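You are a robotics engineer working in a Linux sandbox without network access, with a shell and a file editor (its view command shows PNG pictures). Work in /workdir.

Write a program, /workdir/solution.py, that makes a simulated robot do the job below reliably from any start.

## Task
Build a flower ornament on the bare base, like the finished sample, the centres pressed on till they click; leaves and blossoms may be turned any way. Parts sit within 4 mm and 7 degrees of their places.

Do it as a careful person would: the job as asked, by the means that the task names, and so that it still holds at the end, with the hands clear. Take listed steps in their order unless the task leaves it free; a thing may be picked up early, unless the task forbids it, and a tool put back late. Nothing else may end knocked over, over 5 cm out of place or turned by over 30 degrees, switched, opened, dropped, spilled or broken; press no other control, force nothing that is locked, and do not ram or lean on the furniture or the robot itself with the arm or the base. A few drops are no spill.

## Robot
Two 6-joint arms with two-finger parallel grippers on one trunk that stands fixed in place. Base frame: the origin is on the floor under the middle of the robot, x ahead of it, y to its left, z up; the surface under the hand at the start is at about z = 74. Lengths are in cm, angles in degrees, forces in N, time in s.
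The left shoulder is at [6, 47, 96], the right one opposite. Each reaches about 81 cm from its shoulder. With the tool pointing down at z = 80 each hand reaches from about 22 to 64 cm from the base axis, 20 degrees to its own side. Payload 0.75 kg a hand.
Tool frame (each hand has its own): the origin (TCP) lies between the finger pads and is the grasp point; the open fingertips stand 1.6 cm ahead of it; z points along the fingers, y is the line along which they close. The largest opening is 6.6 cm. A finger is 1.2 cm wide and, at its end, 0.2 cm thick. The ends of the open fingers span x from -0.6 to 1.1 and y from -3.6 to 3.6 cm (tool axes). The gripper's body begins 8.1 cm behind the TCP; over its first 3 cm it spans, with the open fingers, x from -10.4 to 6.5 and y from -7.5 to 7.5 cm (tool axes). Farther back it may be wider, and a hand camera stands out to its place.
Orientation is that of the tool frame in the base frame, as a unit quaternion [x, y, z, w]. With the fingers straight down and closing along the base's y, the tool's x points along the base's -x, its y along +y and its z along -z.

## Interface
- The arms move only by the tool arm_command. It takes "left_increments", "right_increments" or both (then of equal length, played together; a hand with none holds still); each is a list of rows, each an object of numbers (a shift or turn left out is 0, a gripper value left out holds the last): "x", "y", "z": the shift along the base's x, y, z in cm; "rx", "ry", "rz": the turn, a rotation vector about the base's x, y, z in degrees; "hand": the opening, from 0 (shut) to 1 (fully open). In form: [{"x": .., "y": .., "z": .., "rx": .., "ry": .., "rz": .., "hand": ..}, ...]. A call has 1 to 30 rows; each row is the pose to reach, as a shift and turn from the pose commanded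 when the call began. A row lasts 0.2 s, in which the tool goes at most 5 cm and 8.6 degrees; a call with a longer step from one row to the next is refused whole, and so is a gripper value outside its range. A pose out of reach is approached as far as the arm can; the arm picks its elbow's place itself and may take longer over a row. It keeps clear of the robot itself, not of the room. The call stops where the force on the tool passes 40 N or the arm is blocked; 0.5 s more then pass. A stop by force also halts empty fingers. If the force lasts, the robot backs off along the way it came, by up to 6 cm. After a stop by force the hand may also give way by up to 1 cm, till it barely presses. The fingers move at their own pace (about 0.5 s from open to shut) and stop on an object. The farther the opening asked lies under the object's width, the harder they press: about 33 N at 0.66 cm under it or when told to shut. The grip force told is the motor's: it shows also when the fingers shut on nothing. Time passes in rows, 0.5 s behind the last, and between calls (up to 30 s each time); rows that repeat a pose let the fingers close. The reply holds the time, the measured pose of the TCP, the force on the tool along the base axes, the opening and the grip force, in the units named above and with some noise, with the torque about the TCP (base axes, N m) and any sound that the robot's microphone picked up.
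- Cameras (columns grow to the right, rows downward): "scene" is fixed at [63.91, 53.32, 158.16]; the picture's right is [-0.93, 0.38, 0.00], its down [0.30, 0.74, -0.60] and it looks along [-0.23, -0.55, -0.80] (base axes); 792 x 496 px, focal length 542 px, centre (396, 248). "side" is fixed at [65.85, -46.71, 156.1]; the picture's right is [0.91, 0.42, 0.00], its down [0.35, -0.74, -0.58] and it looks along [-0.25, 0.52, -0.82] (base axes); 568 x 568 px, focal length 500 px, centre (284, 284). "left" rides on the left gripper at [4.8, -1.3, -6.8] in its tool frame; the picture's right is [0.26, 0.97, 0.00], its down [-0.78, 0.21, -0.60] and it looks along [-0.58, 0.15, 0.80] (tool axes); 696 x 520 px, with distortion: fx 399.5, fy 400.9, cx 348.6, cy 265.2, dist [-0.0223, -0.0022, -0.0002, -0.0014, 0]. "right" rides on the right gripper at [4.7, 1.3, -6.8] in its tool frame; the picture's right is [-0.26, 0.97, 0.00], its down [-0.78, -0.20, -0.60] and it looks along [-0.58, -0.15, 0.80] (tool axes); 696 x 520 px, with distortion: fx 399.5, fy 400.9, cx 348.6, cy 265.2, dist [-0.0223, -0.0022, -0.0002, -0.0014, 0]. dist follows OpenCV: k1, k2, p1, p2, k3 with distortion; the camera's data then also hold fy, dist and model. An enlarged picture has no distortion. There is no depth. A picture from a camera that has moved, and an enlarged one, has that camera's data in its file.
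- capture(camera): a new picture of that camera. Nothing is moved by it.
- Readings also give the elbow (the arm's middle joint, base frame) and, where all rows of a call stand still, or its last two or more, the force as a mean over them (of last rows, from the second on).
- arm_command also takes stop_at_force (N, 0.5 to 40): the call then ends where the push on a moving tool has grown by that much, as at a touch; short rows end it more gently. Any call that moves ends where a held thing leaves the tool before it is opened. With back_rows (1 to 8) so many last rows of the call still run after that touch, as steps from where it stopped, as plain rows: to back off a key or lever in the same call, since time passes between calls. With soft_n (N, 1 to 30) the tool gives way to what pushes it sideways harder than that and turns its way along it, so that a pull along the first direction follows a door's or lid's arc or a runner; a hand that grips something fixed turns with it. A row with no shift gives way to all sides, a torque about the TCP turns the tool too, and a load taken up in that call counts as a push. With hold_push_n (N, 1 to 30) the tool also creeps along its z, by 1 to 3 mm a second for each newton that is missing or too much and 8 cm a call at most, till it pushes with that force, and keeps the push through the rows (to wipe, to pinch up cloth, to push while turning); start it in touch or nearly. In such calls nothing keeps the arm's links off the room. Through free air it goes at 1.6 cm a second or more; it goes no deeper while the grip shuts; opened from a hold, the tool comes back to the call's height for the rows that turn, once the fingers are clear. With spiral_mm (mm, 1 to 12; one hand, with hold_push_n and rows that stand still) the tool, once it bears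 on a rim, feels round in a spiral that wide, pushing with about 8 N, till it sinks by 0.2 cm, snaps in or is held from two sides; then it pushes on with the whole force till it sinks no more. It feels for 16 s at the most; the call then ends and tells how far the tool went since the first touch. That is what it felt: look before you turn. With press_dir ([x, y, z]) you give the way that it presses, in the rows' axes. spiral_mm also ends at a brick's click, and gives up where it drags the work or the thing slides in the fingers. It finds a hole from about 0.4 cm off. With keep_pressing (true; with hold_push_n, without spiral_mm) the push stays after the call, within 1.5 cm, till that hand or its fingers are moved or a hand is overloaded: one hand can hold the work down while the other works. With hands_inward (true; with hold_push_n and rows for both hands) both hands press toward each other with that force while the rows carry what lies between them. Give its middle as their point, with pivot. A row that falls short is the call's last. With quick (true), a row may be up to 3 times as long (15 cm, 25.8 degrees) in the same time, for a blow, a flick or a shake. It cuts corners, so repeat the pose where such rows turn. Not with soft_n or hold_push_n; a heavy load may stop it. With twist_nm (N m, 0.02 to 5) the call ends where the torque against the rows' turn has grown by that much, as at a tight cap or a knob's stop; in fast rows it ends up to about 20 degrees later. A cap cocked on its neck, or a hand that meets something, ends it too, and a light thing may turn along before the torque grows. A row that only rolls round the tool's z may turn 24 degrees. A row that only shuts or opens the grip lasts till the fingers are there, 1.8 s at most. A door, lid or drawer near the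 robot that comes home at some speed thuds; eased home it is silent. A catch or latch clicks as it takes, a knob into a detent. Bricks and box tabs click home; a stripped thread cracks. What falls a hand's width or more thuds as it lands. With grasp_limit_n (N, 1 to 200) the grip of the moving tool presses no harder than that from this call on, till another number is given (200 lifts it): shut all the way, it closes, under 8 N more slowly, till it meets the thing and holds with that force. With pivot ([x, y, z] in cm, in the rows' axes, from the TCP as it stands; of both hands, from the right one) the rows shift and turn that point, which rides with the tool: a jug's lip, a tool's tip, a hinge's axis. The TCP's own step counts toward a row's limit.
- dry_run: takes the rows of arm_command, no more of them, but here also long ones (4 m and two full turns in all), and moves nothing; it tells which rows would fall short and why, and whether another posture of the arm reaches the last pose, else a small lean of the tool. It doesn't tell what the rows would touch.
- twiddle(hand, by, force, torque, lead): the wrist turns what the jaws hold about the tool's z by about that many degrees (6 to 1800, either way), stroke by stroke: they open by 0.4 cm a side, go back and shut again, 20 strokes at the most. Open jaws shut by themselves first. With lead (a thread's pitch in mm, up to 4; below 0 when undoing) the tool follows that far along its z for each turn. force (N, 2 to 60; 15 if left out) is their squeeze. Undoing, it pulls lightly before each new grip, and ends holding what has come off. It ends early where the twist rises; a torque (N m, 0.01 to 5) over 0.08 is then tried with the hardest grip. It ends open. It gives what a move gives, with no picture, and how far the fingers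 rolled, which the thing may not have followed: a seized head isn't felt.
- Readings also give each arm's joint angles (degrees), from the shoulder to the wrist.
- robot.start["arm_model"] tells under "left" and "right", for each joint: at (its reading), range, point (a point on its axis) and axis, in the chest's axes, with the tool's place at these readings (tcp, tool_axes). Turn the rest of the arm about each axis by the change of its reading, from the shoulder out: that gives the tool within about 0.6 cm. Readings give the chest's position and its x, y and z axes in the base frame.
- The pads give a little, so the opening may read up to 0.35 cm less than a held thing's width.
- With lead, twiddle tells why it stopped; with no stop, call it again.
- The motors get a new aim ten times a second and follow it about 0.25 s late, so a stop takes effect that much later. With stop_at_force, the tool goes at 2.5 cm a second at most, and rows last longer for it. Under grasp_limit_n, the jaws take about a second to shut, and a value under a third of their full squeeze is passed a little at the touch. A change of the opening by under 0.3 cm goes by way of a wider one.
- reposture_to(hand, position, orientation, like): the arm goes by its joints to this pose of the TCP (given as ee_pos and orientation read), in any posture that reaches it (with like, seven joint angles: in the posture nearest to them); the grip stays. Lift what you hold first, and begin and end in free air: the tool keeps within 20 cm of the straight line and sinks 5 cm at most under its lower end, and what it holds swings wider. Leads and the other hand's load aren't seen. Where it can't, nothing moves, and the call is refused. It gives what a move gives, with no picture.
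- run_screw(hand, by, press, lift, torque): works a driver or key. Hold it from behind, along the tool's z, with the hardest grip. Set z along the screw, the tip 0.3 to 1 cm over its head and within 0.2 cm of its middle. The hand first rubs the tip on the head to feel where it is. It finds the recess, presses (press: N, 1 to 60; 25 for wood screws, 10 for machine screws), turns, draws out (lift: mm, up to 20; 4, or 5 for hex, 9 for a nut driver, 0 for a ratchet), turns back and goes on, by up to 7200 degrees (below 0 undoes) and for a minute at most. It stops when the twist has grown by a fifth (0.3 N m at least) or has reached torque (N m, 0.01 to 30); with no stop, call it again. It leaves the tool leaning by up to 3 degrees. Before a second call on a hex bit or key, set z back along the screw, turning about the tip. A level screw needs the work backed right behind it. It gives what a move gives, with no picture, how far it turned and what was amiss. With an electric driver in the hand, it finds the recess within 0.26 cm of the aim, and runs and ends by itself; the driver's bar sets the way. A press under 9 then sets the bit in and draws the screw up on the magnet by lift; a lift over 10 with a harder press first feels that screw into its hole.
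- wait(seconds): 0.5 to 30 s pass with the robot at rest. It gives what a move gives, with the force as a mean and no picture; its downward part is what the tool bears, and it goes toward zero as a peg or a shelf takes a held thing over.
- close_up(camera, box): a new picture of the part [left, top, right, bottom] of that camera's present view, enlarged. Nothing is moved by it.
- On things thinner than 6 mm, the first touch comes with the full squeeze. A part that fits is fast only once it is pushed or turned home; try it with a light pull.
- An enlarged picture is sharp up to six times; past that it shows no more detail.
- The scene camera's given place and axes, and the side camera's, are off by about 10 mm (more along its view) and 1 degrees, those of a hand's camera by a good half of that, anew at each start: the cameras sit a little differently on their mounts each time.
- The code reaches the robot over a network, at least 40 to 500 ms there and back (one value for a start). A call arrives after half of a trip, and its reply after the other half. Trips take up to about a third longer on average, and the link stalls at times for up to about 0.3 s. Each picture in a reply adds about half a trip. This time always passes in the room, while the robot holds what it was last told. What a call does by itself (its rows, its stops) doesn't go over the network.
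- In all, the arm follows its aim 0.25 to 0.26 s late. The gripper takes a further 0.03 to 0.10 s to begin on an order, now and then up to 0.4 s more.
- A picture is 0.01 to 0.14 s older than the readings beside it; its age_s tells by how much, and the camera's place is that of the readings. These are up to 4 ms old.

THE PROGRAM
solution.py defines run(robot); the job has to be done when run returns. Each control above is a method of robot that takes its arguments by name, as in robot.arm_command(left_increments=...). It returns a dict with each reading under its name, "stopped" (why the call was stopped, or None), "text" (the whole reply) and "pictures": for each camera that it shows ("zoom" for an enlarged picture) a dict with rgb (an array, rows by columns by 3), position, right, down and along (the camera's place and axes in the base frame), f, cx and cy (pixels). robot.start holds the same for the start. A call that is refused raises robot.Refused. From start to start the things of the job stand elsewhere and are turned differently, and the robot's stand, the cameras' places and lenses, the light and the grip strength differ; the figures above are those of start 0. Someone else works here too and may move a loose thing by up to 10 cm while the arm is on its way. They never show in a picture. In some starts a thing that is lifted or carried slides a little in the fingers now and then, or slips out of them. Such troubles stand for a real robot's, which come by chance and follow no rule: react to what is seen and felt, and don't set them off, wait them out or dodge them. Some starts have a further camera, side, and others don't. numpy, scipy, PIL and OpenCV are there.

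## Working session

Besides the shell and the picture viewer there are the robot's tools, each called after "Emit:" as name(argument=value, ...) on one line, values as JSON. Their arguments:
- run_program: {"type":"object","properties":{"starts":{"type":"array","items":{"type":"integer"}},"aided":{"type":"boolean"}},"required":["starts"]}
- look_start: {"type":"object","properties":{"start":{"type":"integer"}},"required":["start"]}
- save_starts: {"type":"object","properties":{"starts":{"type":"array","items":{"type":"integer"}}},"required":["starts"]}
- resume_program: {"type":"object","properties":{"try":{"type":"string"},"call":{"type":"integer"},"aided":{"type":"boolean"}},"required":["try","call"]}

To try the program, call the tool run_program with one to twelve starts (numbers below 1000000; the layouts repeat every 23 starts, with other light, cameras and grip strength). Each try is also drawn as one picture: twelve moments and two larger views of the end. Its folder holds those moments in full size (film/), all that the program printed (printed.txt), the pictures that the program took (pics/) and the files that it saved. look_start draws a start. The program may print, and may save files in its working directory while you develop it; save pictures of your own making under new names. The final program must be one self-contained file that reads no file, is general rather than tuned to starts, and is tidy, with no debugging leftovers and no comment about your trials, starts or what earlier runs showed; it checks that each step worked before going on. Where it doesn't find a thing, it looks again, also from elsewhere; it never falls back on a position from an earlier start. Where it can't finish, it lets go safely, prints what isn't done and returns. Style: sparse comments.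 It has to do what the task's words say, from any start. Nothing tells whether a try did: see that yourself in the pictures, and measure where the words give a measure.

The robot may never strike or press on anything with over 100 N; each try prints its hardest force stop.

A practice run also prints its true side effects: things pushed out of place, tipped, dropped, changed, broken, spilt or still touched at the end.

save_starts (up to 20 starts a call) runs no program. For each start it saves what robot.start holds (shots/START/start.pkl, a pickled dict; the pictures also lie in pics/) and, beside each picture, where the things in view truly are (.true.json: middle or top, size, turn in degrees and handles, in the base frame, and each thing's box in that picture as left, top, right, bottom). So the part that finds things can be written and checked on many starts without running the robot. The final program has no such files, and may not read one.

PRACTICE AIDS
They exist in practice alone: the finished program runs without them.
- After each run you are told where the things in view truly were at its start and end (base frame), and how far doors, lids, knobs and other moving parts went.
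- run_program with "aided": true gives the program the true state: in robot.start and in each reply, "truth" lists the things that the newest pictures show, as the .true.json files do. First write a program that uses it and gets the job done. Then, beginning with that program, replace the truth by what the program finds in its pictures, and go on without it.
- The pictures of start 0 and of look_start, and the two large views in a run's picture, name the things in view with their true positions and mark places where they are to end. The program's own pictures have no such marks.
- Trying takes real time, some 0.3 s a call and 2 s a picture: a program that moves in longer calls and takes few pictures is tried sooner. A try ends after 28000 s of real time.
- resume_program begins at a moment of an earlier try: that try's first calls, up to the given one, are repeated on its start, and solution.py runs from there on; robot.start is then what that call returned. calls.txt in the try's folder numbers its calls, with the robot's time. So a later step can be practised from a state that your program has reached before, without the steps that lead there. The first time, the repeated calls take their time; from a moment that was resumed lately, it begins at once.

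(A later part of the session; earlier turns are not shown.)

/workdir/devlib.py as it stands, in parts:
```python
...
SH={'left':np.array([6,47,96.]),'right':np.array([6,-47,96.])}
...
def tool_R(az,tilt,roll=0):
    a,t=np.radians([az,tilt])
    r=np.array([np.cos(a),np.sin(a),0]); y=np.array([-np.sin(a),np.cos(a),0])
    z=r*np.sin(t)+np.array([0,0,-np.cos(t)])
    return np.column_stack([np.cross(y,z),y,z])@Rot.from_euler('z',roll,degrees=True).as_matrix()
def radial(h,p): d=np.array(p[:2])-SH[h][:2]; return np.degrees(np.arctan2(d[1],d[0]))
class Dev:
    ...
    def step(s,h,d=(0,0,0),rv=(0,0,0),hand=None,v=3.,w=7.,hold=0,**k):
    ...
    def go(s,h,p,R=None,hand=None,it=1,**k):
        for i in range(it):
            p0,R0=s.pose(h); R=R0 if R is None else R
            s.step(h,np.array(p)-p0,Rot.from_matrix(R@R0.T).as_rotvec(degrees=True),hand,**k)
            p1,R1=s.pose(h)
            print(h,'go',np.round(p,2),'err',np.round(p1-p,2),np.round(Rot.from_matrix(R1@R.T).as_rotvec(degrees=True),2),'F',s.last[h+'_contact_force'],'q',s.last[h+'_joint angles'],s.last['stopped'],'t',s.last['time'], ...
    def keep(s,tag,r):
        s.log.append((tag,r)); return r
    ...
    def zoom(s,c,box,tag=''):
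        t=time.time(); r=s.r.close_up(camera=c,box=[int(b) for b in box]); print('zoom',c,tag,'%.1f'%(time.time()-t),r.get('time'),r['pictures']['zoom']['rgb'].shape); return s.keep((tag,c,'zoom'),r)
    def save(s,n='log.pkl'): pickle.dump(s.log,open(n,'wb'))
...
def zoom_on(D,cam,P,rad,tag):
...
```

View /workdir/v/a.png

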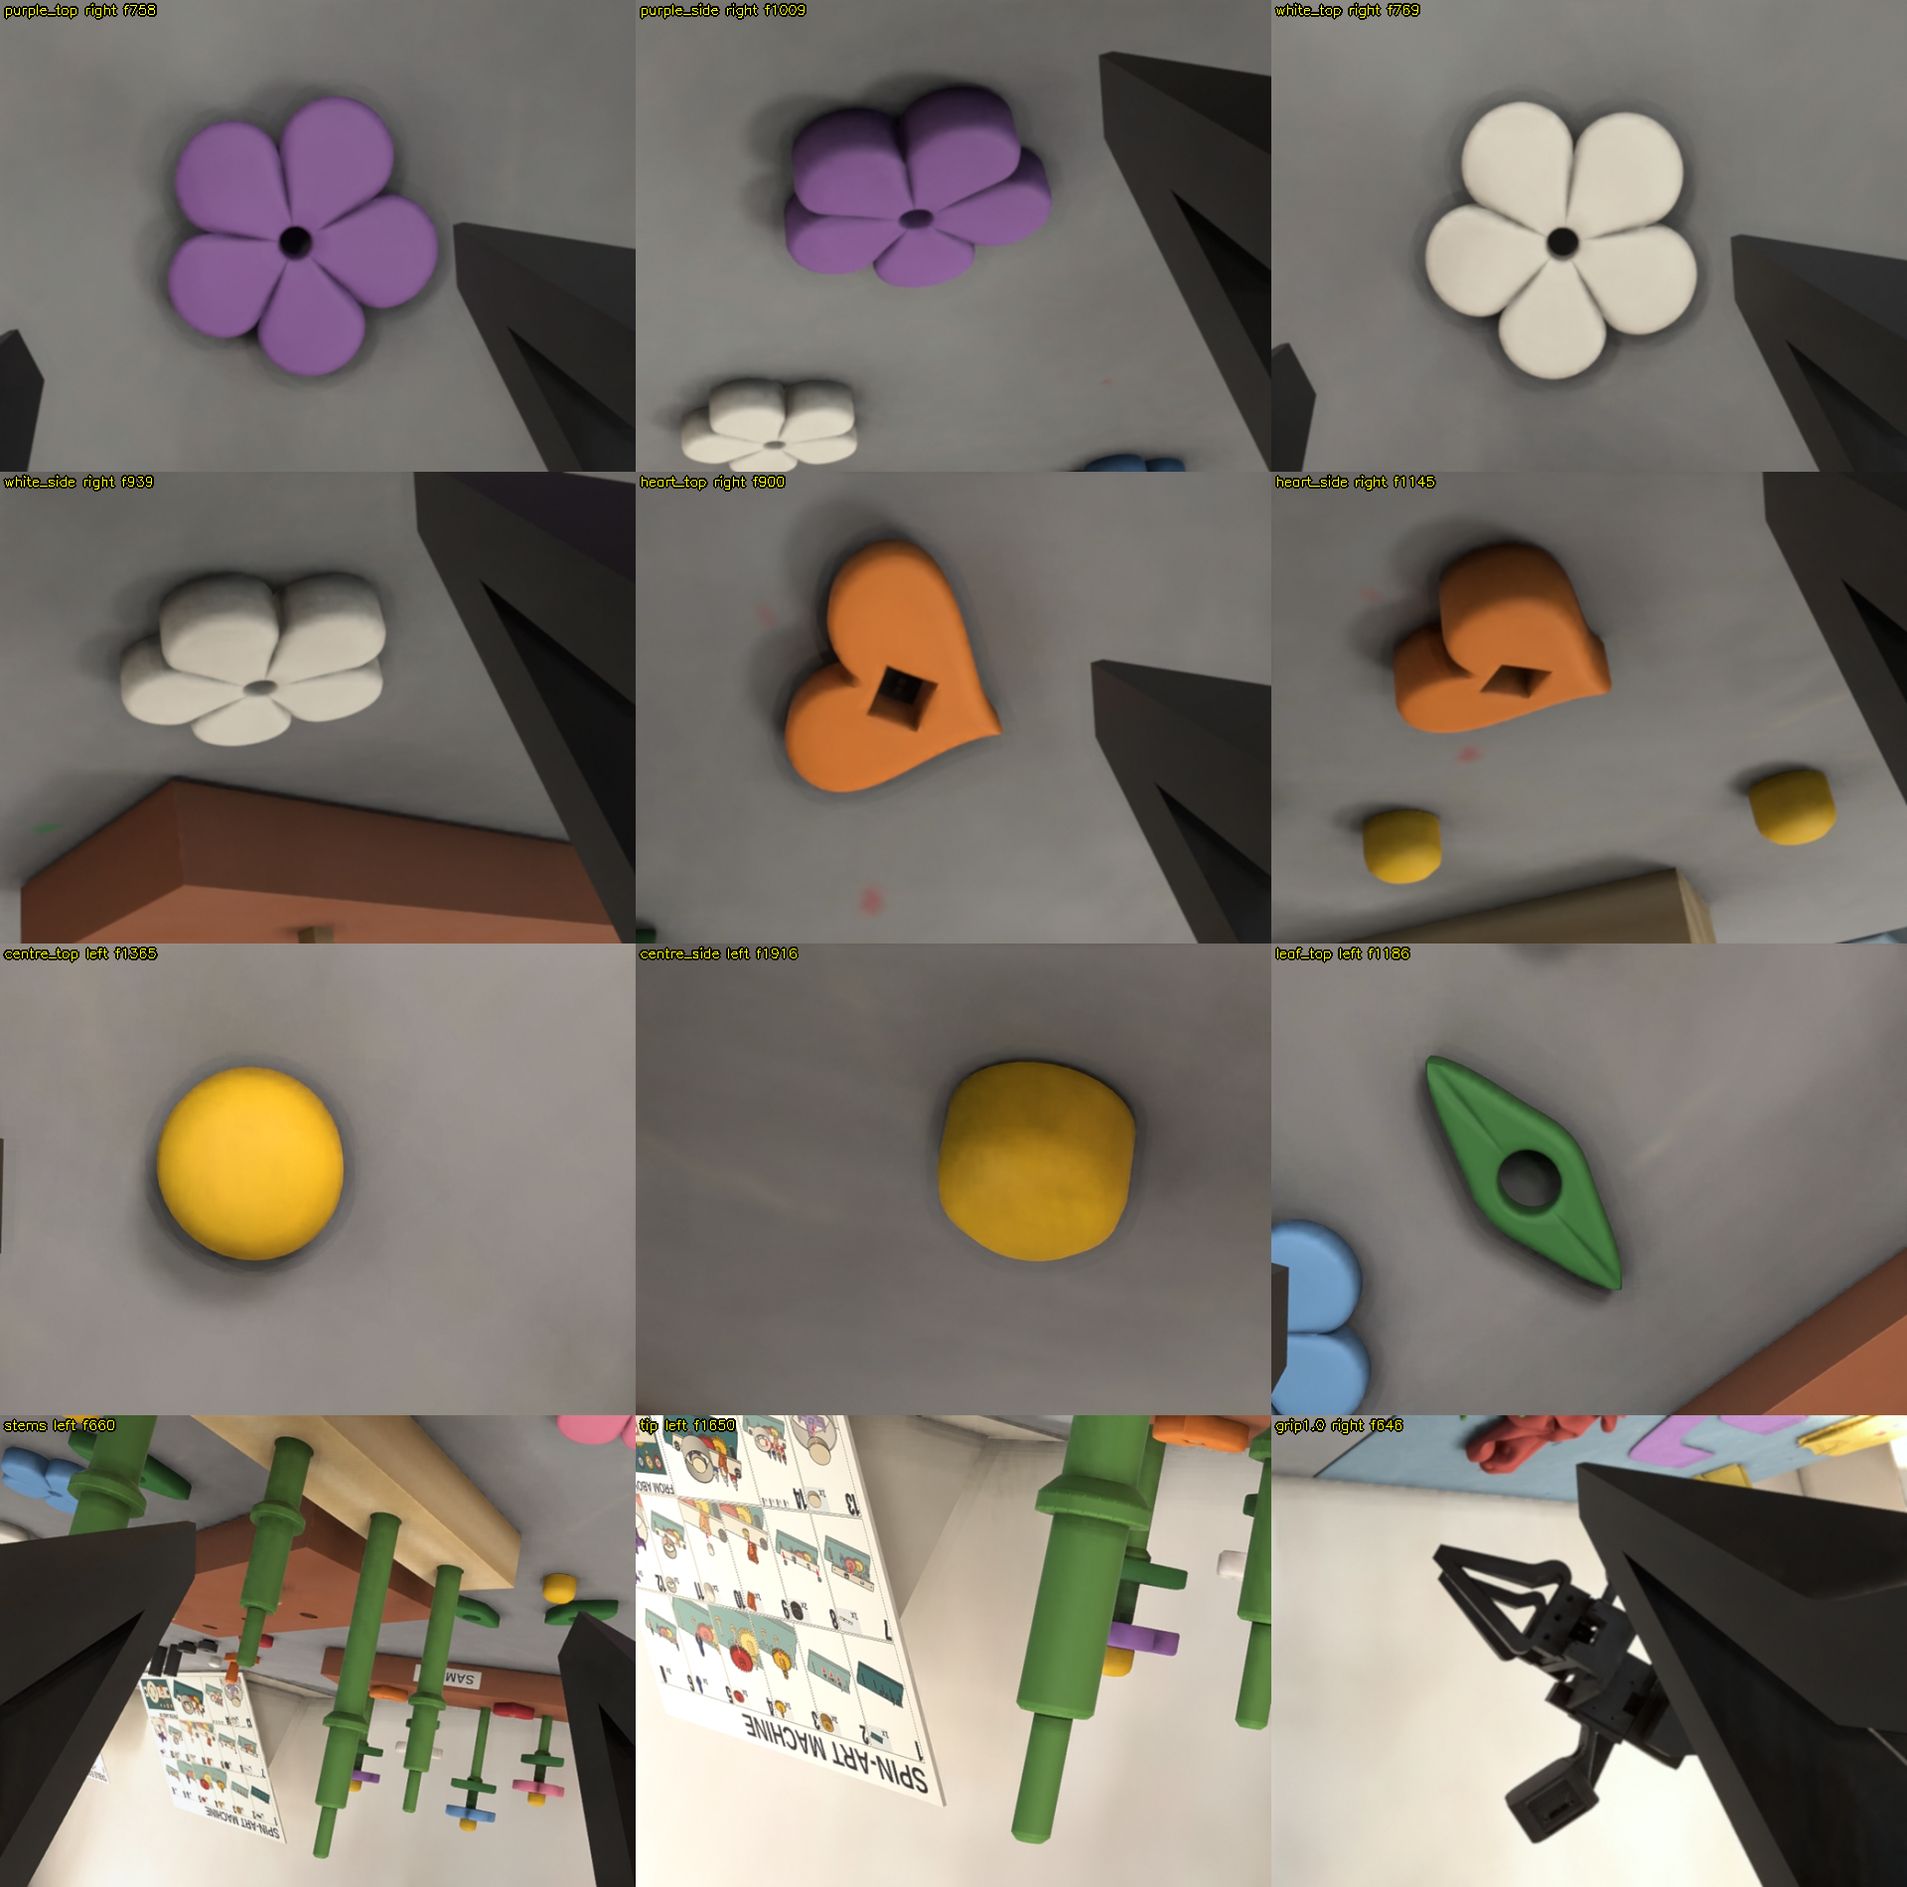

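View /workdir/v/b.png

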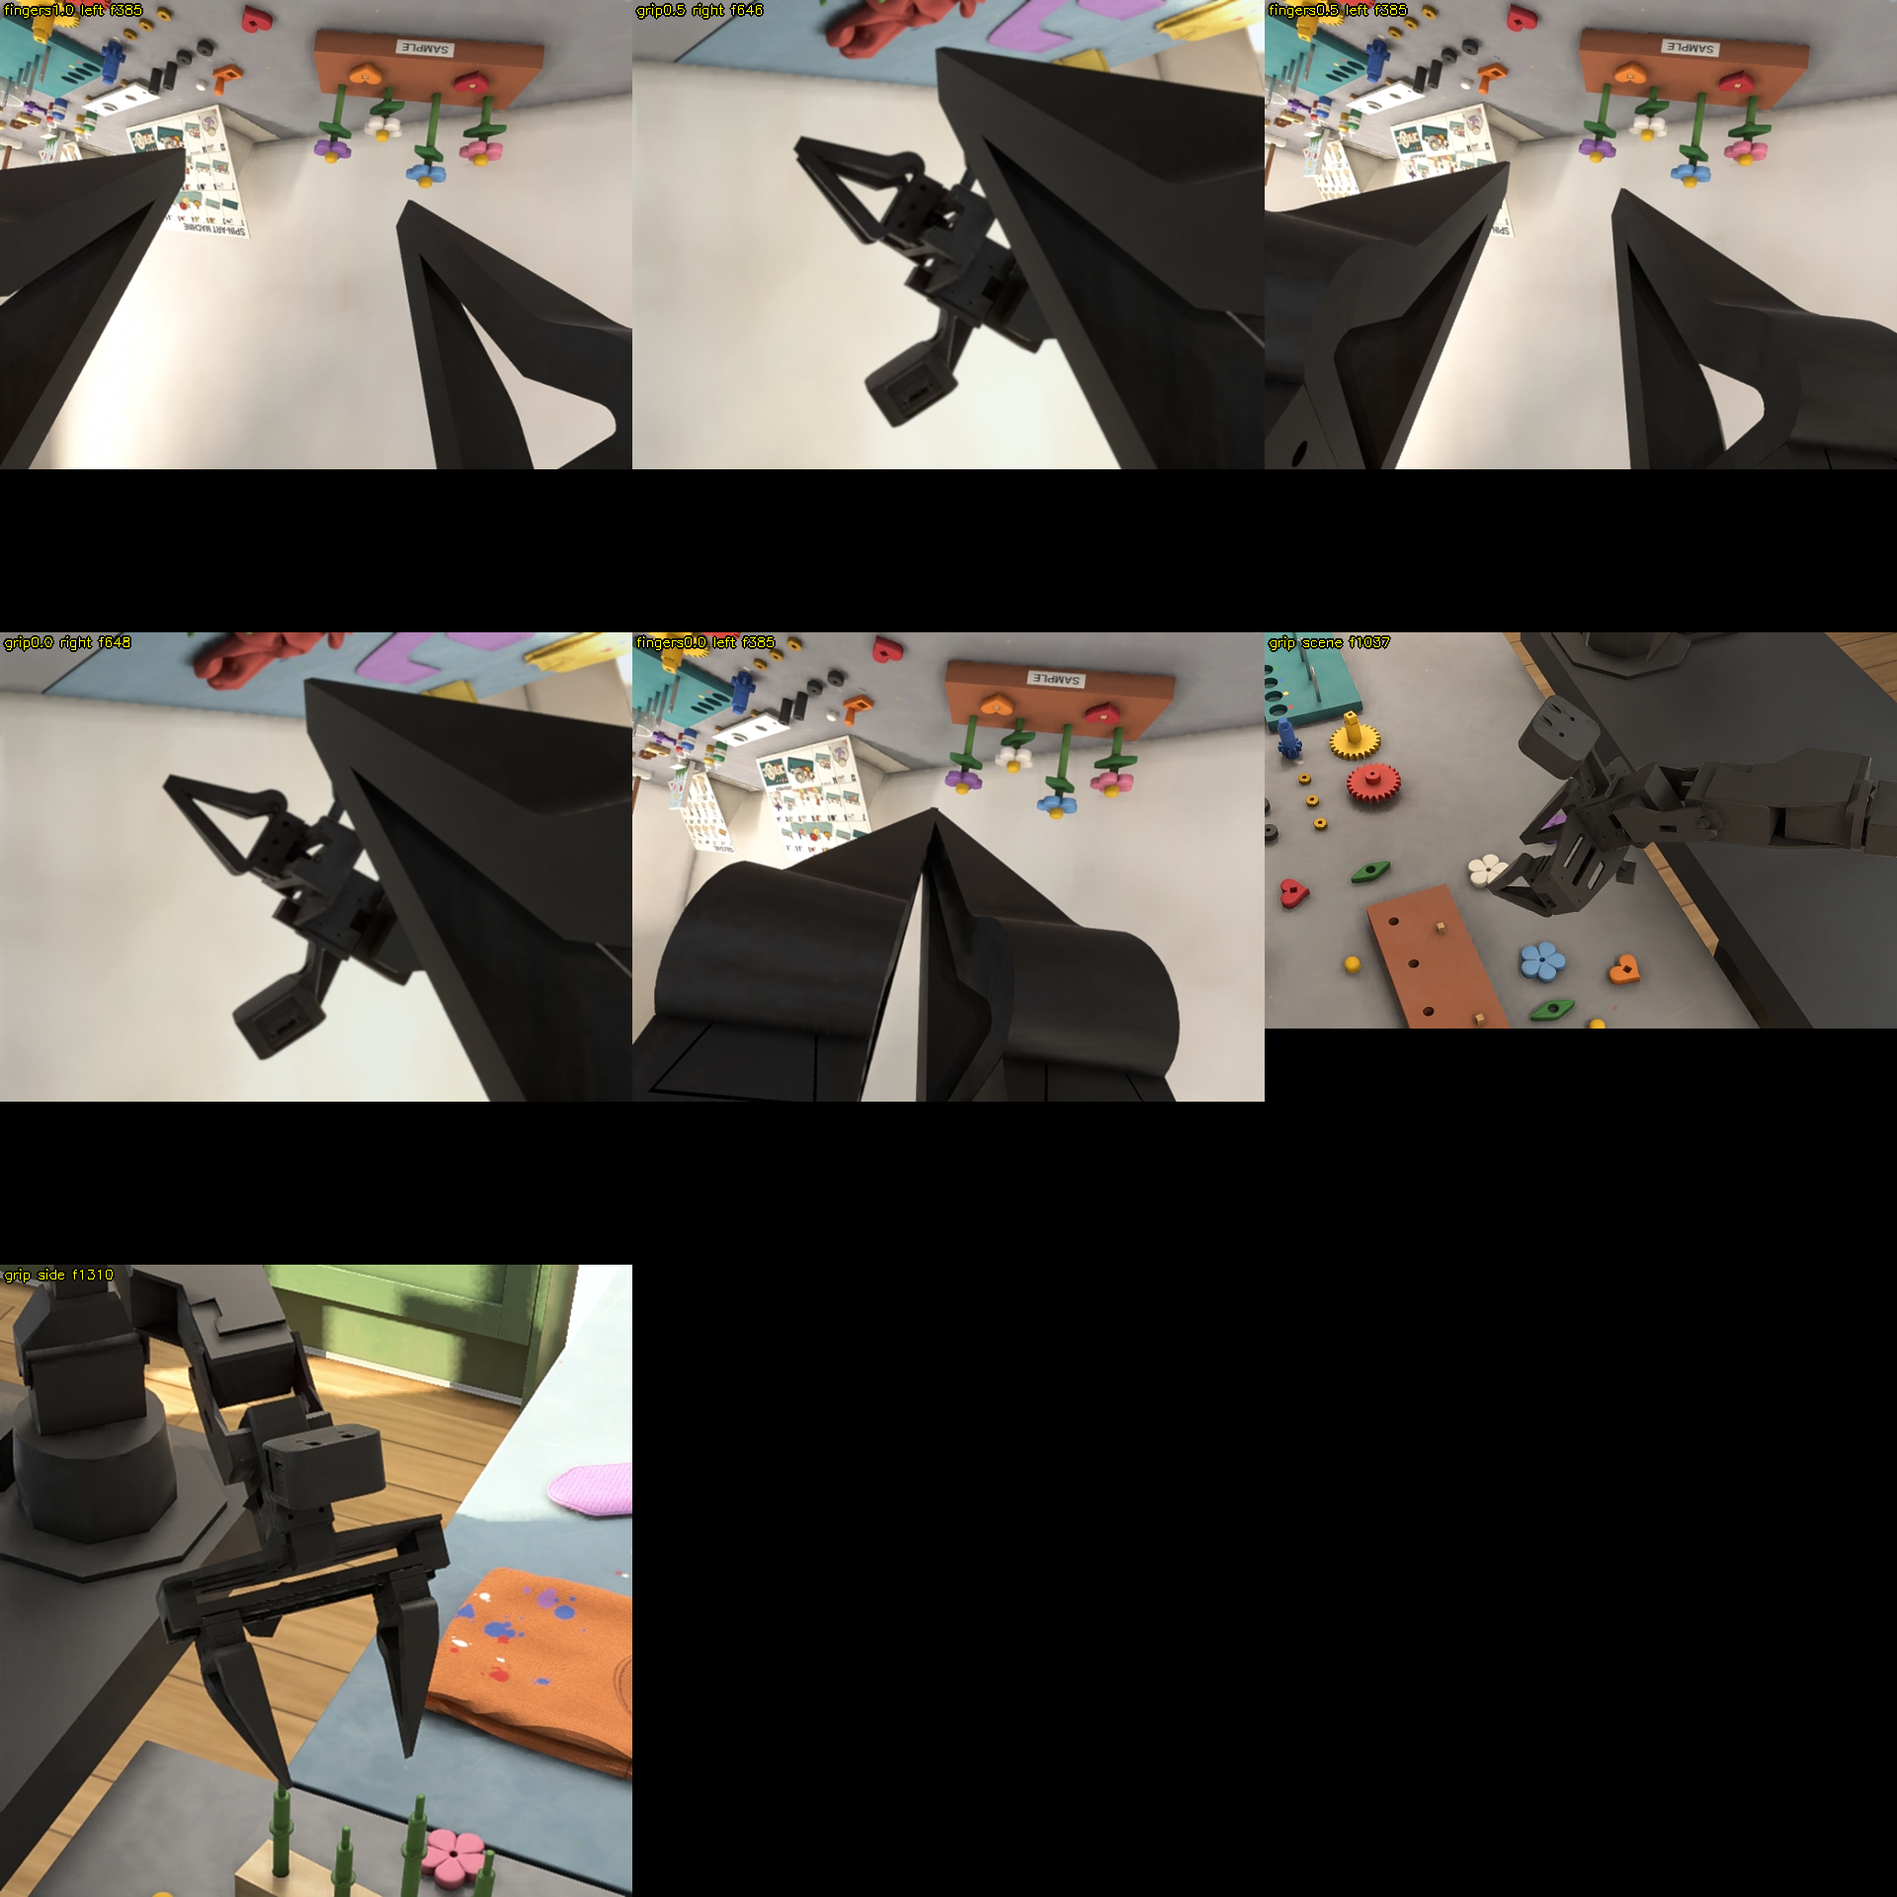

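```bash
cd /workdir; cat > explore3.py <<'E'
def run(robot):
    D=Dev(robot); rng=np.random.default_rng(int(abs(robot.start['left_ee_pos'][0])*100))
    B=[t for t in robot.start['truth'] if 'base' in t['name']][0]; b=np.array(B['centre'])
    D.keep(('start',),robot.start)
    park={'left':[26,30,104],'right':[26,-30,104]}
    for h in park: D.go(h,park[h],tool_R(radial(h,park[h]),20))
    for h in park:
        for i in range(16):
            t=rng.uniform(-5,50); az=radial(h,b)+rng.uniform(-35,35); R=tool_R(az,t,rng.uniform(-15,15))
            look=R@np.array([-0.42,0,0.91])*1.0
            el=np.radians(np.clip(90-t-14,28,80)); r=np.array([np.cos(np.radians(az)),np.sin(np.radians(az)),0])
            dist=max(rng.uniform(20,30),(21 if h=='left' else 12)/np.sin(el))
            c=np.array([b[0],b[1],77])+dist*(np.array([0,0,np.sin(el)])-r*np.cos(el))
            p=c-R@np.array([4.8,0,-6.8])
            if h=='left': p[2]=max(p[2],95)
            w=p-20*R[:,2]-SH[h]; n=np.linalg.norm(w)
            if n>57: p=p-w*(1-57/n)*np.array([1.1,1.1,0])
            D.go(h,p,R); D.step(h,hold=3)
            D.zoom(h,[0,0,696,520],'pose'); D.log[-1][1]['state']=dict(D.last)
        D.go(h,park[h],tool_R(radial(h,park[h]),20))
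    for c in ('scene','side'):
        zoom_on(D,c,b,16,'base')
    D.save()
E
cat devlib.py explore3.py > solution.py
```

```text
(no output)
```

Emit:
run_program(starts=[0,4,9,12], aided=true)

```text
start 0: the program ran to its end; ended at 133 s after 104 calls; force stops 0; side effects: none; picture: runs/006_start0/film.png
truly, at the start (base frame, cm): bare clay base middle [51.3, -0.5, 76.2], turned -90.0 degrees; short stem middle [35.4, 20.7, 80.7], turned -100.0 degrees; clay leaf pair middle [64.7, 17.5, 74.5], turned 99.0 degrees; pink clay blossom middle [46.0, 29.6, 74.5], turned 67.0 degrees; tallest stem middle [46.0, 18.9, 82.7], turned -100.0 degrees; clay leaf pair middle [39.9, 6.6, 74.5], turned 2.0 degrees; blue clay blossom middle [38.6, -0.5, 74.5], turned -58.0 degrees; shortest stem middle [40.7, 19.8, 79.7], turned -100.0 degrees; clay leaf pair middle [54.1, -22.3, 74.5], turned 11.0 degrees; white clay blossom middle [39.4, -16.5, 74.5], turned 169.0 degrees; tall stem middle [51.3, 17.9, 81.7], turned -100.0 degrees; clay leaf pair middle [62.6, 10.1, 74.5], turned 6.0 degrees; purple clay blossom middle [28.2, -21.2, 74.5], turned -94.0 degrees; red heart bead middle [64.3, -22.2, 74.6], turned -102.0 degrees; orange heart bead middle [29.3, 4.9, 74.6], turned -147.0 degrees; flower centre middle [27.9, 15.7, 74.7], turned 5.0 degrees
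truly, at the end (base frame, cm): bare clay base middle [51.3, -0.5, 76.2], turned -90.0 degrees; short stem middle [35.4, 20.7, 80.7], turned -100.0 degrees; clay leaf pair middle [64.7, 17.5, 74.5], turned 99.0 degrees; pink clay blossom middle [46.0, 29.6, 74.5], turned 67.0 degrees; tallest stem middle [46.0, 18.9, 82.7], turned -100.0 degrees; clay leaf pair middle [39.9, 6.6, 74.5], turned 2.0 degrees; blue clay blossom middle [38.6, -0.5, 74.5], turned -58.0 degrees; shortest stem middle [40.7, 19.8, 79.7], turned -100.0 degrees; clay leaf pair middle [54.1, -22.3, 74.5], turned 11.0 degrees; white clay blossom middle [39.4, -16.5, 74.5], turned 169.0 degrees; tall stem middle [51.3, 17.9, 81.7], turned -100.0 degrees; clay leaf pair middle [62.6, 10.1, 74.5], turned 6.0 degrees; purple clay blossom middle [28.2, -21.2, 74.5], turned -94.0 degrees; red heart bead middle [64.3, -22.2, 74.6], turned -102.0 degrees; orange heart bead middle [29.3, 4.9, 74.6], turned -147.0 degrees; flower centre middle [27.9, 15.7, 74.7], turned 5.0 degrees
696, 3)
right go [39.13 -3.22 90.04] err [ 0.03  0.18 -0.71] [-1.38 -0.16  0.6 ] F [2.3, 3.7, -1.4] q [62.4, 28.4, 0.0, 90.9, -43.7, 40.6, 60.6] None t 90.7 dt 1.5 []
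zoom right pose 1.3 None (517, 696, 3)
right go [43.81 -2.93 88.78] err [-0.57  0.    0.65] [-0.17 -1.1   0.08] F [-1.6, -3.8, 0.2] q [57.5, 34.3, 0.0, 77.7, -31.2, 48.4, 71.7] None t 94.3 dt 1.4 []
zoom right pose 1.8 None (517, 696, 3)
right go [47.63 -5.95 95.2 ] err [ 0.05  0.05 -0.08] [ 0.28  1.38 -0.48] F [-4.1, -3.1, -1.7] q [43.5, 39.8, 0.0, 51.6, 3.5, 74.8, -5.3] None t 98.7 dt 2.0 []
zoom right pose 1.4 None (517, 696, 3)
right go [38.12 -4.17 92.22] err [ 0.37  0.09 -0.78] [-1.35 -0.13  0.01] F [2.4, 3.5, -0.7] q [62.1, 25.1, 0.0, 90.7, -38.0, 44.6, 64.4] None t 102.5 dt 1.5 []
zoom right pose 1.3 None (517, 696, 3)
right go [43.27 -7.31 96.73] err [-0.14  0.09  0.79] [ 0.97  0.69 -1.19] F [-4.4, -3.6, -1.3] q [46.6, 38.1, 0.0, 48.9, 1.0, 89.4, -9.5] None t 106.7 dt 1.6 []
zoom right pose 1.8 None (517, 696, 3)
right go [ 49.12 -14.21  89.48] err [-0.06  0.01  0.47] [0.69 0.03 0.16] F [0.0, -0.5, 0.9] q [25.1, 28.0, 0.0, 92.8, 53.9, 45.2, -89.0] None t 110.7 dt 1.4 []
zoom right pose 1.5 None (517, 696, 3)
right go [ 42.19 -11.94  88.36] err [ 0.27 -0.16 -0.94] [-1.24  0.12  0.41] F [2.1, 1.7, -2.1] q [41.2, 18.4, 0.0, 118.3, 124.4, 7.9, -127.5] None t 114.4 dt 1.5 []
zoom right pose 1.3 None (517, 696, 3)
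right go [48.25 -6.54 88.44] err [-5.93 -5.67 -1.1 ] [ 14.73  -9.23 -12.5 ] F [-0.9, -1.2, -0.9] q [41.2, 18.3, 0.0, 118.0, 113.8, 7.1, -117.0] None t 117.3 dt 0.8 []
zoom right pose 1.3 None (517, 696, 3)
right go [43.35 -9.58 93.11] err [-0.88 -2.62 -5.71] [14.88 -5.12 -8.14] F [-0.1, -0.7, -0.4] q [41.2, 18.2, 0.0, 117.2, 101.5, 6.4, -104.7] None t 120.4 dt 0.8 []
zoom right pose 1.6 None (517, 696, 3)
right go [48.16 -7.15 95.43] err [-5.69 -4.82 -7.81] [ 27.65 -17.06 -15.57] F [-0.5, -0.1, -0.4] q [41.2, 18.2, 0.0, 116.4, 90.2, 6.7, -93.8] None t 123.2 dt 0.7 []
zoom right pose 1.3 None (517, 696, 3)
right go [ 42.94 -12.67  91.72] err [-0.26  0.36 -0.43] [-0.36  0.52  0.57] F [-0.1, 0.3, -2.2] q [40.0, 14.6, 0.0, 109.1, 25.4, 20.4, -27.0] None t 126.4 dt 1.3 []
zoom right pose 1.3 None (517, 696, 3)
right go [ 26 -30 104] err [ 0.71 -0.06  1.4 ] [ 0.88 -1.37 -0.65] F [1.2, -0.6, 0.5] q [39.3, -31.5, 0.0, 122.8, -0.1, 67.1, -0.5] None t 131.1 dt 2.1 []
cap scene base 1.6 None
zoom scene base 0.9 None (496, 792, 3)
cap side base 1.0 None
zoom side base 0.8 None (568, 568, 3)

start 4: the program ran to its end; ended at 137 s after 104 calls; force stops 0; side effects: none; picture: runs/006_start4/film.png
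truly, at the start (base frame, cm): bare clay base middle [50.5, -0.2, 76.2], turned -89.0 degrees; short stem middle [35.4, 18.8, 80.7], turned -93.0 degrees; clay leaf pair middle [35.6, 12.2, 74.5], turned 4.0 degrees; pink clay blossom middle [47.6, 25.7, 74.5], turned 89.0 degrees; tallest stem middle [46.2, 18.2, 82.7], turned -93.0 degrees; clay leaf pair middle [54.1, -24.8, 74.5], turned -124.0 degrees; blue clay blossom middle [36.4, -14.3, 74.5], turned -171.0 degrees; shortest stem middle [40.8, 18.5, 79.7], turned -93.0 degrees; clay leaf pair middle [37.9, -2.5, 74.5], turned 158.0 degrees; white clay blossom middle [65.8, -7.2, 74.5], turned 8.0 degrees; tall stem middle [51.6, 17.9, 81.7], turned -93.0 degrees; clay leaf pair middle [68.7, -22.8, 74.5], turned -3.0 degrees; purple clay blossom middle [46.4, -25.4, 74.5], turned -2.0 degrees; red heart bead middle [27.7, -13.2, 74.6], turned -127.0 degrees; orange heart bead middle [27.6, -3.2, 74.6], turned -172.0 degrees; flower centre middle [57.8, 22.3, 74.7], turned -102.0 degrees
truly, at the end (base frame, cm): bare clay base middle [50.5, -0.2, 76.2], turned -89.0 degrees; short stem middle [35.4, 18.8, 80.7], turned -93.0 degrees; clay leaf pair middle [35.6, 12.2, 74.5], turned 4.0 degrees; pink clay blossom middle [47.6, 25.7, 74.5], turned 89.0 degrees; tallest stem middle [46.2, 18.2, 82.7], turned -93.0 degrees; clay leaf pair middle [54.1, -24.8, 74.5], turned -124.0 degrees; blue clay blossom middle [36.4, -14.3, 74.5], turned -171.0 degrees; shortest stem middle [40.8, 18.5, 79.7], turned -93.0 degrees; clay leaf pair middle [37.9, -2.5, 74.5], turned 158.0 degrees; white clay blossom middle [65.8, -7.2, 74.5], turned 8.0 degrees; tall stem middle [51.6, 17.9, 81.7], turned -93.0 degrees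; clay leaf pair middle [68.7, -22.8, 74.5], turned -3.0 degrees; purple clay blossom middle [46.4, -25.4, 74.5], turned -2.0 degrees; red heart bead middle [27.7, -13.2, 74.6], turned -127.0 degrees; orange heart bead middle [27.6, -3.2, 74.6], turned -172.0 degrees; flower centre middle [57.8, 22.3, 74.7], turned -102.0 degrees
pose 1.4 None (517, 696, 3)
right go [42.56 -2.12 92.06] err [ 0.25 -0.2  -0.  ] [-2.23 -0.09  0.43] F [-1.4, -4.4, -0.6] q [56.5, 36.6, 0.0, 65.5, -20.0, 62.5, 49.0] None t 95.1 dt 2.2 []
zoom right pose 1.4 None (517, 696, 3)
right go [44.88 -0.84 91.14] err [-0.25  0.16 -0.07] [ 0.4   0.1  -0.47] F [-2.3, -4.6, -0.3] q [53.6, 44.7, 0.0, 51.3, -11.0, 69.5, 25.2] None t 98.6 dt 1.2 []
zoom right pose 1.4 None (517, 696, 3)
right go [ 45.11 -13.41  88.01] err [ 0.17  0.2  -0.29] [0.44 1.68 0.29] F [2.7, 2.0, -0.1] q [30.1, 23.3, 0.0, 108.6, 75.7, 29.6, -103.7] None t 102.9 dt 2.3 []
zoom right pose 1.5 None (517, 696, 3)
right go [42.06 -1.5  94.  ] err [ 0.13 -0.3   0.15] [-1.46 -0.63  1.02] F [-2.1, -3.1, 0.5] q [56.7, 36.9, 0.0, 60.3, -16.9, 68.3, 38.7] None t 107.4 dt 1.8 []
zoom right pose 1.4 None (517, 696, 3)
right go [ 39.95 -12.16  89.72] err [ 0.02  0.29 -0.06] [-0.35  0.45 -0.56] F [2.8, 2.3, -1.6] q [46.6, 12.9, 0.0, 119.1, -26.6, 3.4, 41.1] None t 111.0 dt 1.4 []
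zoom right pose 1.4 None (517, 696, 3)
right go [46.38 -7.78 97.13] err [-6.64 -4.16 -7.51] [ 35.67  -7.1  -51.79] F [0.6, 0.5, -0.4] q [46.6, 12.7, 0.0, 119.7, -22.7, 3.0, 36.6] None t 113.8 dt 0.7 []
zoom right pose 1.3 None (517, 696, 3)
right go [44.44 -4.19 91.79] err [ 0.23 -0.43  0.23] [ 0.19 -0.56 -0.99] F [-2.7, -2.6, 0.0] q [50.4, 32.1, 0.0, 73.1, -9.8, 53.3, 27.9] None t 117.3 dt 1.0 []
zoom right pose 1.4 None (517, 696, 3)
right go [42.81 -8.39 89.65] err [-0.29  0.47  0.23] [ 0.83  1.11 -0.07] F [-3.1, -4.0, -0.8] q [47.1, 44.2, 0.0, 52.6, -0.4, 87.4, -20.2] None t 121.3 dt 1.6 []
zoom right pose 1.3 None (517, 696, 3)
right go [46.93 -6.84 91.87] err [ 0.08  0.08 -1.2 ] [-1.34  0.76  0.14] F [3.0, 4.1, -0.5] q [42.1, 33.7, 0.0, 72.6, 8.4, 53.3, -20.1] None t 125.0 dt 1.7 []
zoom right pose 1.4 None (517, 696, 3)
right go [44.4  -4.6  89.17] err [ 0.05 -0.1   0.07] [-0.39  0.03  0.45] F [3.1, 3.4, -0.8] q [48.4, 30.1, 0.0, 83.9, -3.3, 37.4, -8.0] None t 128.0 dt 0.8 []
zoom right pose 1.4 None (517, 696, 3)
right go [ 42.63 -10.08  94.33] err [0.06 0.23 0.47] [ 0.52 -0.36 -0.52] F [2.5, 2.6, 0.6] q [43.7, 16.5, 0.0, 95.2, 6.8, 38.1, -15.0] None t 131.2 dt 1.0 []
zoom right pose 1.5 None (517, 696, 3)
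right go [ 26 -30 104] err [0.35 0.24 1.32] [ 0.7  -1.3   0.95] F [0.5, 1.5, 0.6] q [40.2, -31.5, 0.0, 123.0, 0.2, 67.2, -1.2] None t 135.8 dt 1.8 []
cap scene base 1.5 None
zoom scene base 0.9 None (496, 792, 3)
cap side base 0.9 None
zoom side base 0.8 None (568, 568, 3)

start 9: the program ran to its end; ended at 116 s after 104 calls; force stops 0; side effects: none; picture: runs/006_start9/film.png
truly, at the start (base frame, cm): bare clay base middle [48.5, -5.2, 76.2], turned -91.0 degrees; short stem middle [29.7, 14.2, 80.7], turned -90.0 degrees; clay leaf pair middle [36.6, -0.6, 74.5], turned 179.0 degrees; pink clay blossom middle [20.3, 6.8, 74.5], turned -103.0 degrees; tallest stem middle [40.5, 14.2, 82.7], turned -90.0 degrees; clay leaf pair middle [45.3, -27.5, 74.5], turned 63.0 degrees; blue clay blossom middle [26.7, -15.8, 74.5], turned -97.0 degrees; shortest stem middle [35.1, 14.2, 79.7], turned -90.0 degrees; clay leaf pair middle [27.5, -5.0, 74.5], turned -3.0 degrees; white clay blossom middle [35.5, -30.5, 74.5], turned -85.0 degrees; tall stem middle [45.9, 14.2, 81.7], turned -90.0 degrees; clay leaf pair middle [34.6, 25.6, 74.5], turned 129.0 degrees; purple clay blossom middle [59.8, -20.2, 74.5], turned 58.0 degrees; red heart bead middle [37.7, -7.6, 74.6], turned -5.0 degrees; orange heart bead middle [28.9, 2.8, 74.6], turned 102.0 degrees; flower centre middle [54.7, 20.5, 74.7], turned 100.0 degrees
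truly, at the end (base frame, cm): bare clay base middle [48.5, -5.2, 76.2], turned -91.0 degrees; short stem middle [29.7, 14.2, 80.7], turned -90.0 degrees; clay leaf pair middle [36.6, -0.6, 74.5], turned 179.0 degrees; pink clay blossom middle [20.3, 6.8, 74.5], turned -103.0 degrees; tallest stem middle [40.5, 14.2, 82.7], turned -90.0 degrees; clay leaf pair middle [45.3, -27.5, 74.5], turned 63.0 degrees; blue clay blossom middle [26.7, -15.8, 74.5], turned -97.0 degrees; shortest stem middle [35.1, 14.2, 79.7], turned -90.0 degrees; clay leaf pair middle [27.5, -5.0, 74.5], turned -3.0 degrees; white clay blossom middle [35.5, -30.5, 74.5], turned -85.0 degrees; tall stem middle [45.9, 14.2, 81.7], turned -90.0 degrees; clay leaf pair middle [34.6, 25.6, 74.5], turned 129.0 degrees; purple clay blossom middle [59.8, -20.2, 74.5], turned 58.0 degrees; red heart bead middle [37.7, -7.6, 74.6], turned -5.0 degrees; orange heart bead middle [28.9, 2.8, 74.6], turned 102.0 degrees; flower centre middle [54.7, 20.5, 74.7], turned 100.0 degrees
[46.84 -9.74 93.73] err [-7.88 -2.04 -6.57] [ 23.74 -22.16 -12.09] F [0.7, 0.2, -0.6] q [47.5, 15.5, 0.0, 121.1, -111.3, 1.6, 103.0] None t 82.3 dt 0.8 []
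zoom right pose 1.1 None (517, 696, 3)
right go [ 42.21 -13.96  96.02] err [-3.28  2.23 -8.82] [  7.28 -22.69  14.07] F [0.7, 0.8, -1.4] q [47.5, 15.5, 0.0, 121.1, -110.7, 1.4, 103.0] None t 84.8 dt 0.6 []
zoom right pose 1.3 None (517, 696, 3)
right go [43.3  -9.97 95.08] err [-4.34 -1.78 -7.83] [ 24.4  -41.81  29.75] F [1.0, 0.8, -1.0] q [47.5, 15.4, 0.0, 121.0, -110.7, 1.4, 103.0] None t 87.2 dt 0.8 []
zoom right pose 1.2 None (517, 696, 3)
right go [45.16 -7.16 90.56] err [-6.17 -4.56 -3.28] [ 12.18 -28.45  31.49] F [0.2, 0.8, -1.4] q [47.5, 15.4, 0.0, 121.0, -110.7, 1.4, 103.0] None t 89.7 dt 0.7 []
zoom right pose 1.3 None (517, 696, 3)
right go [39.01 -8.82 95.89] err [ 0.   -2.9  -8.57] [  0.39 -25.94  49.48] F [0.5, 0.6, -1.3] q [47.5, 15.4, 0.0, 121.0, -110.7, 1.4, 103.0] None t 92.2 dt 0.7 []
zoom right pose 1.6 None (517, 696, 3)
right go [ 45.64 -10.25  95.  ] err [-6.59 -1.45 -7.63] [ 22.29 -22.22  -6.64] F [-0.5, 0.1, -0.5] q [47.4, 15.3, 0.0, 120.9, -110.7, 1.4, 102.9] None t 94.7 dt 0.8 []
zoom right pose 1.3 None (517, 696, 3)
right go [44.26 -7.84 94.28] err [-5.19 -3.86 -6.88] [ 22.73 -35.69  24.57] F [0.4, -0.2, -0.1] q [47.4, 15.3, 0.0, 120.9, -110.7, 1.4, 102.9] None t 97.1 dt 0.7 []
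zoom right pose 1.4 None (517, 696, 3)
right go [43.45 -9.35 97.4 ] err [-4.36 -2.35 -9.97] [ 30.54 -31.9    3.59] F [0.1, 2.4, -0.7] q [47.4, 15.3, 0.0, 120.9, -110.7, 1.4, 102.9] None t 99.6 dt 0.8 []
zoom right pose 1.2 None (517, 696, 3)
right go [ 33.25 -10.93  91.04] err [ 0.26 -0.36 -0.43] [-1.78 -0.5   0.09] F [0.4, 0.1, -1.7] q [64.7, 10.5, 0.0, 119.3, -62.4, 32.9, 87.7] None t 103.0 dt 1.5 []
zoom right pose 1.2 None (517, 696, 3)
right go [ 42.73 -10.71  98.98] err [-0.04  0.76  0.73] [ 0.8   0.   -1.37] F [-3.8, -3.7, -1.6] q [45.1, 37.7, 0.0, 45.5, 0.6, 98.9, -3.4] None t 107.0 dt 1.8 []
zoom right pose 1.2 None (517, 696, 3)
right go [40.76 -7.92 95.68] err [ 0.23 -0.16 -0.95] [-1.13  0.32  0.43] F [2.8, 4.5, 0.0] q [52.1, 25.4, 0.0, 77.7, -11.8, 63.5, 42.4] None t 110.5 dt 1.2 []
zoom right pose 1.3 None (517, 696, 3)
right go [ 26 -30 104] err [0.1  0.25 1.54] [ 1.65 -0.   -0.18] F [0.9, 1.3, 0.8] q [39.7, -31.7, 0.0, 122.6, 1.4, 68.0, -0.5] None t 114.8 dt 1.9 []
cap scene base 1.4 None
zoom scene base 0.8 None (496, 792, 3)
cap side base 1.1 None
zoom side base 0.8 None (568, 568, 3)

start 12: the program ran to its end; ended at 134 s after 104 calls; force stops 0; side effects: none; picture: runs/006_start12/film.png
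truly, at the start (base frame, cm): bare clay base middle [45.5, 4.2, 76.2], turned 96.0 degrees; short stem middle [31.2, 24.5, 80.7], turned -79.0 degrees; clay leaf pair middle [54.7, 23.5, 74.5], turned 4.0 degrees; pink clay blossom middle [21.7, 16.3, 74.5], turned -114.0 degrees; tallest stem middle [41.8, 26.5, 82.7], turned -79.0 degrees; clay leaf pair middle [28.4, -8.2, 74.5], turned -90.0 degrees; blue clay blossom middle [20.6, 5.6, 74.5], turned -64.0 degrees; shortest stem middle [36.5, 25.5, 79.7], turned -79.0 degrees; clay leaf pair middle [61.9, -12.6, 74.5], turned 69.0 degrees; white clay blossom middle [53.0, -16.4, 74.5], turned -35.0 degrees; tall stem middle [47.1, 27.6, 81.7], turned -79.0 degrees; clay leaf pair middle [30.4, 1.3, 74.5], turned 116.0 degrees; purple clay blossom middle [32.2, -18.3, 74.5], turned 7.0 degrees; red heart bead middle [52.9, -23.8, 74.6], turned -179.0 degrees; orange heart bead middle [43.4, -18.5, 74.6], turned -49.0 degrees; flower centre middle [53.2, 31.6, 74.7], turned -84.0 degrees
truly, at the end (base frame, cm): bare clay base middle [45.5, 4.2, 76.2], turned 96.0 degrees; short stem middle [31.2, 24.5, 80.7], turned -79.0 degrees; clay leaf pair middle [54.7, 23.5, 74.5], turned 4.0 degrees; pink clay blossom middle [21.7, 16.3, 74.5], turned -114.0 degrees; tallest stem middle [41.8, 26.5, 82.7], turned -79.0 degrees; clay leaf pair middle [28.4, -8.2, 74.5], turned -90.0 degrees; blue clay blossom middle [20.6, 5.6, 74.5], turned -64.0 degrees; shortest stem middle [36.5, 25.5, 79.7], turned -79.0 degrees; clay leaf pair middle [61.9, -12.6, 74.5], turned 69.0 degrees; white clay blossom middle [53.0, -16.4, 74.5], turned -35.0 degrees; tall stem middle [47.1, 27.6, 81.7], turned -79.0 degrees; clay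 leaf pair middle [30.4, 1.3, 74.5], turned 116.0 degrees; purple clay blossom middle [32.2, -18.3, 74.5], turned 7.0 degrees; red heart bead middle [52.9, -23.8, 74.6], turned -179.0 degrees; orange heart bead middle [43.4, -18.5, 74.6], turned -49.0 degrees; flower centre middle [53.2, 31.6, 74.7], turned -84.0 degrees
6 []
zoom right pose 1.1 None (517, 696, 3)
right go [34.36 -3.75 88.99] err [-0.06 -0.06 -0.5 ] [-1.7  -0.48 -0.64] F [1.4, 2.8, -0.5] q [65.8, 21.4, 0.0, 107.4, -61.9, 27.4, 94.3] None t 90.4 dt 2.0 []
zoom right pose 1.6 None (517, 696, 3)
right go [38.99 -1.9  92.13] err [-0.39 -0.09  0.36] [0.46 0.26 0.2 ] F [-2.7, -3.0, 0.5] q [55.3, 25.9, 0.0, 83.5, -4.7, 44.5, 4.9] None t 94.1 dt 1.4 []
zoom right pose 1.5 None (517, 696, 3)
right go [ 39.77 -11.64  90.92] err [ 0.32  0.4  -0.38] [-0.11  0.42  0.25] F [2.6, 1.4, -2.0] q [38.7, 14.5, 0.0, 113.8, 60.1, 22.5, -67.3] None t 97.7 dt 1.2 []
zoom right pose 1.3 None (517, 696, 3)
right go [39.36 -5.19 97.88] err [ 0.25 -0.31  0.36] [-0.13 -0.54  0.74] F [-3.2, -3.7, -1.1] q [51.1, 37.0, 0.0, 49.4, -0.4, 91.7, 9.6] None t 101.7 dt 1.7 []
zoom right pose 1.5 None (517, 696, 3)
right go [31.82 -5.32 89.3 ] err [-0.1   0.24  0.59] [ 0.17 -0.15 -0.85] F [0.8, 0.0, 0.7] q [69.5, 16.5, 0.0, 115.7, -79.4, 28.6, 116.6] None t 106.0 dt 2.1 []
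zoom right pose 1.3 None (517, 696, 3)
right go [34.19 -2.35 91.37] err [-0.4  -0.26 -0.41] [-0.69 -0.13  0.31] F [-1.9, -3.1, 0.4] q [66.5, 21.7, 0.0, 97.8, -39.5, 38.0, 76.4] None t 109.0 dt 0.8 []
zoom right pose 1.2 None (517, 696, 3)
right go [40.08  2.56 89.42] err [-0.07 -0.14 -0.13] [-0.01  0.16 -0.01] F [-2.1, -3.9, -0.2] q [59.7, 41.5, 0.0, 61.5, -15.0, 59.1, 32.5] None t 112.5 dt 1.3 []
zoom right pose 1.3 None (517, 696, 3)
right go [37.68 -4.98 94.9 ] err [0.14 0.33 0.02] [ 0.14  0.86 -0.5 ] F [-3.1, -4.5, -0.7] q [53.0, 41.1, 0.0, 48.7, 0.2, 93.8, -21.7] None t 116.8 dt 2.4 []
zoom right pose 1.3 None (517, 696, 3)
right go [37.43 -6.02 96.98] err [ 0.28  0.24 -1.01] [-0.82  0.3   0.97] F [3.5, 4.5, 1.3] q [52.6, 40.1, 0.0, 48.5, -0.4, 96.7, -4.7] None t 120.3 dt 1.2 []
zoom right pose 1.3 None (517, 696, 3)
right go [38.21 -1.39 88.33] err [ 0.12 -0.45  0.52] [-0.11 -0.31 -0.67] F [1.4, 2.2, -0.8] q [58.6, 25.8, 0.0, 95.5, -27.8, 25.9, 36.0] None t 124.6 dt 1.7 []
zoom right pose 1.2 None (517, 696, 3)
right go [31.47 -2.5  92.94] err [0.03 0.27 0.04] [-0.27 -0.52  0.46] F [2.6, 3.4, 0.1] q [69.3, 18.1, 0.0, 99.6, -40.1, 38.7, 56.0] None t 128.0 dt 1.1 []
zoom right pose 1.4 None (517, 696, 3)
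right go [ 26 -30 104] err [0.   0.04 1.02] [ 1.17 -0.16 -0.63] F [1.8, 0.2, 0.1] q [39.9, -31.9, 0.0, 123.7, 0.7, 67.4, 0.0] None t 132.8 dt 2.4 []
cap scene base 1.5 None
zoom scene base 0.9 None (496, 792, 3)
cap side base 0.9 None
zoom side base 1.0 None (568, 568, 3)
```

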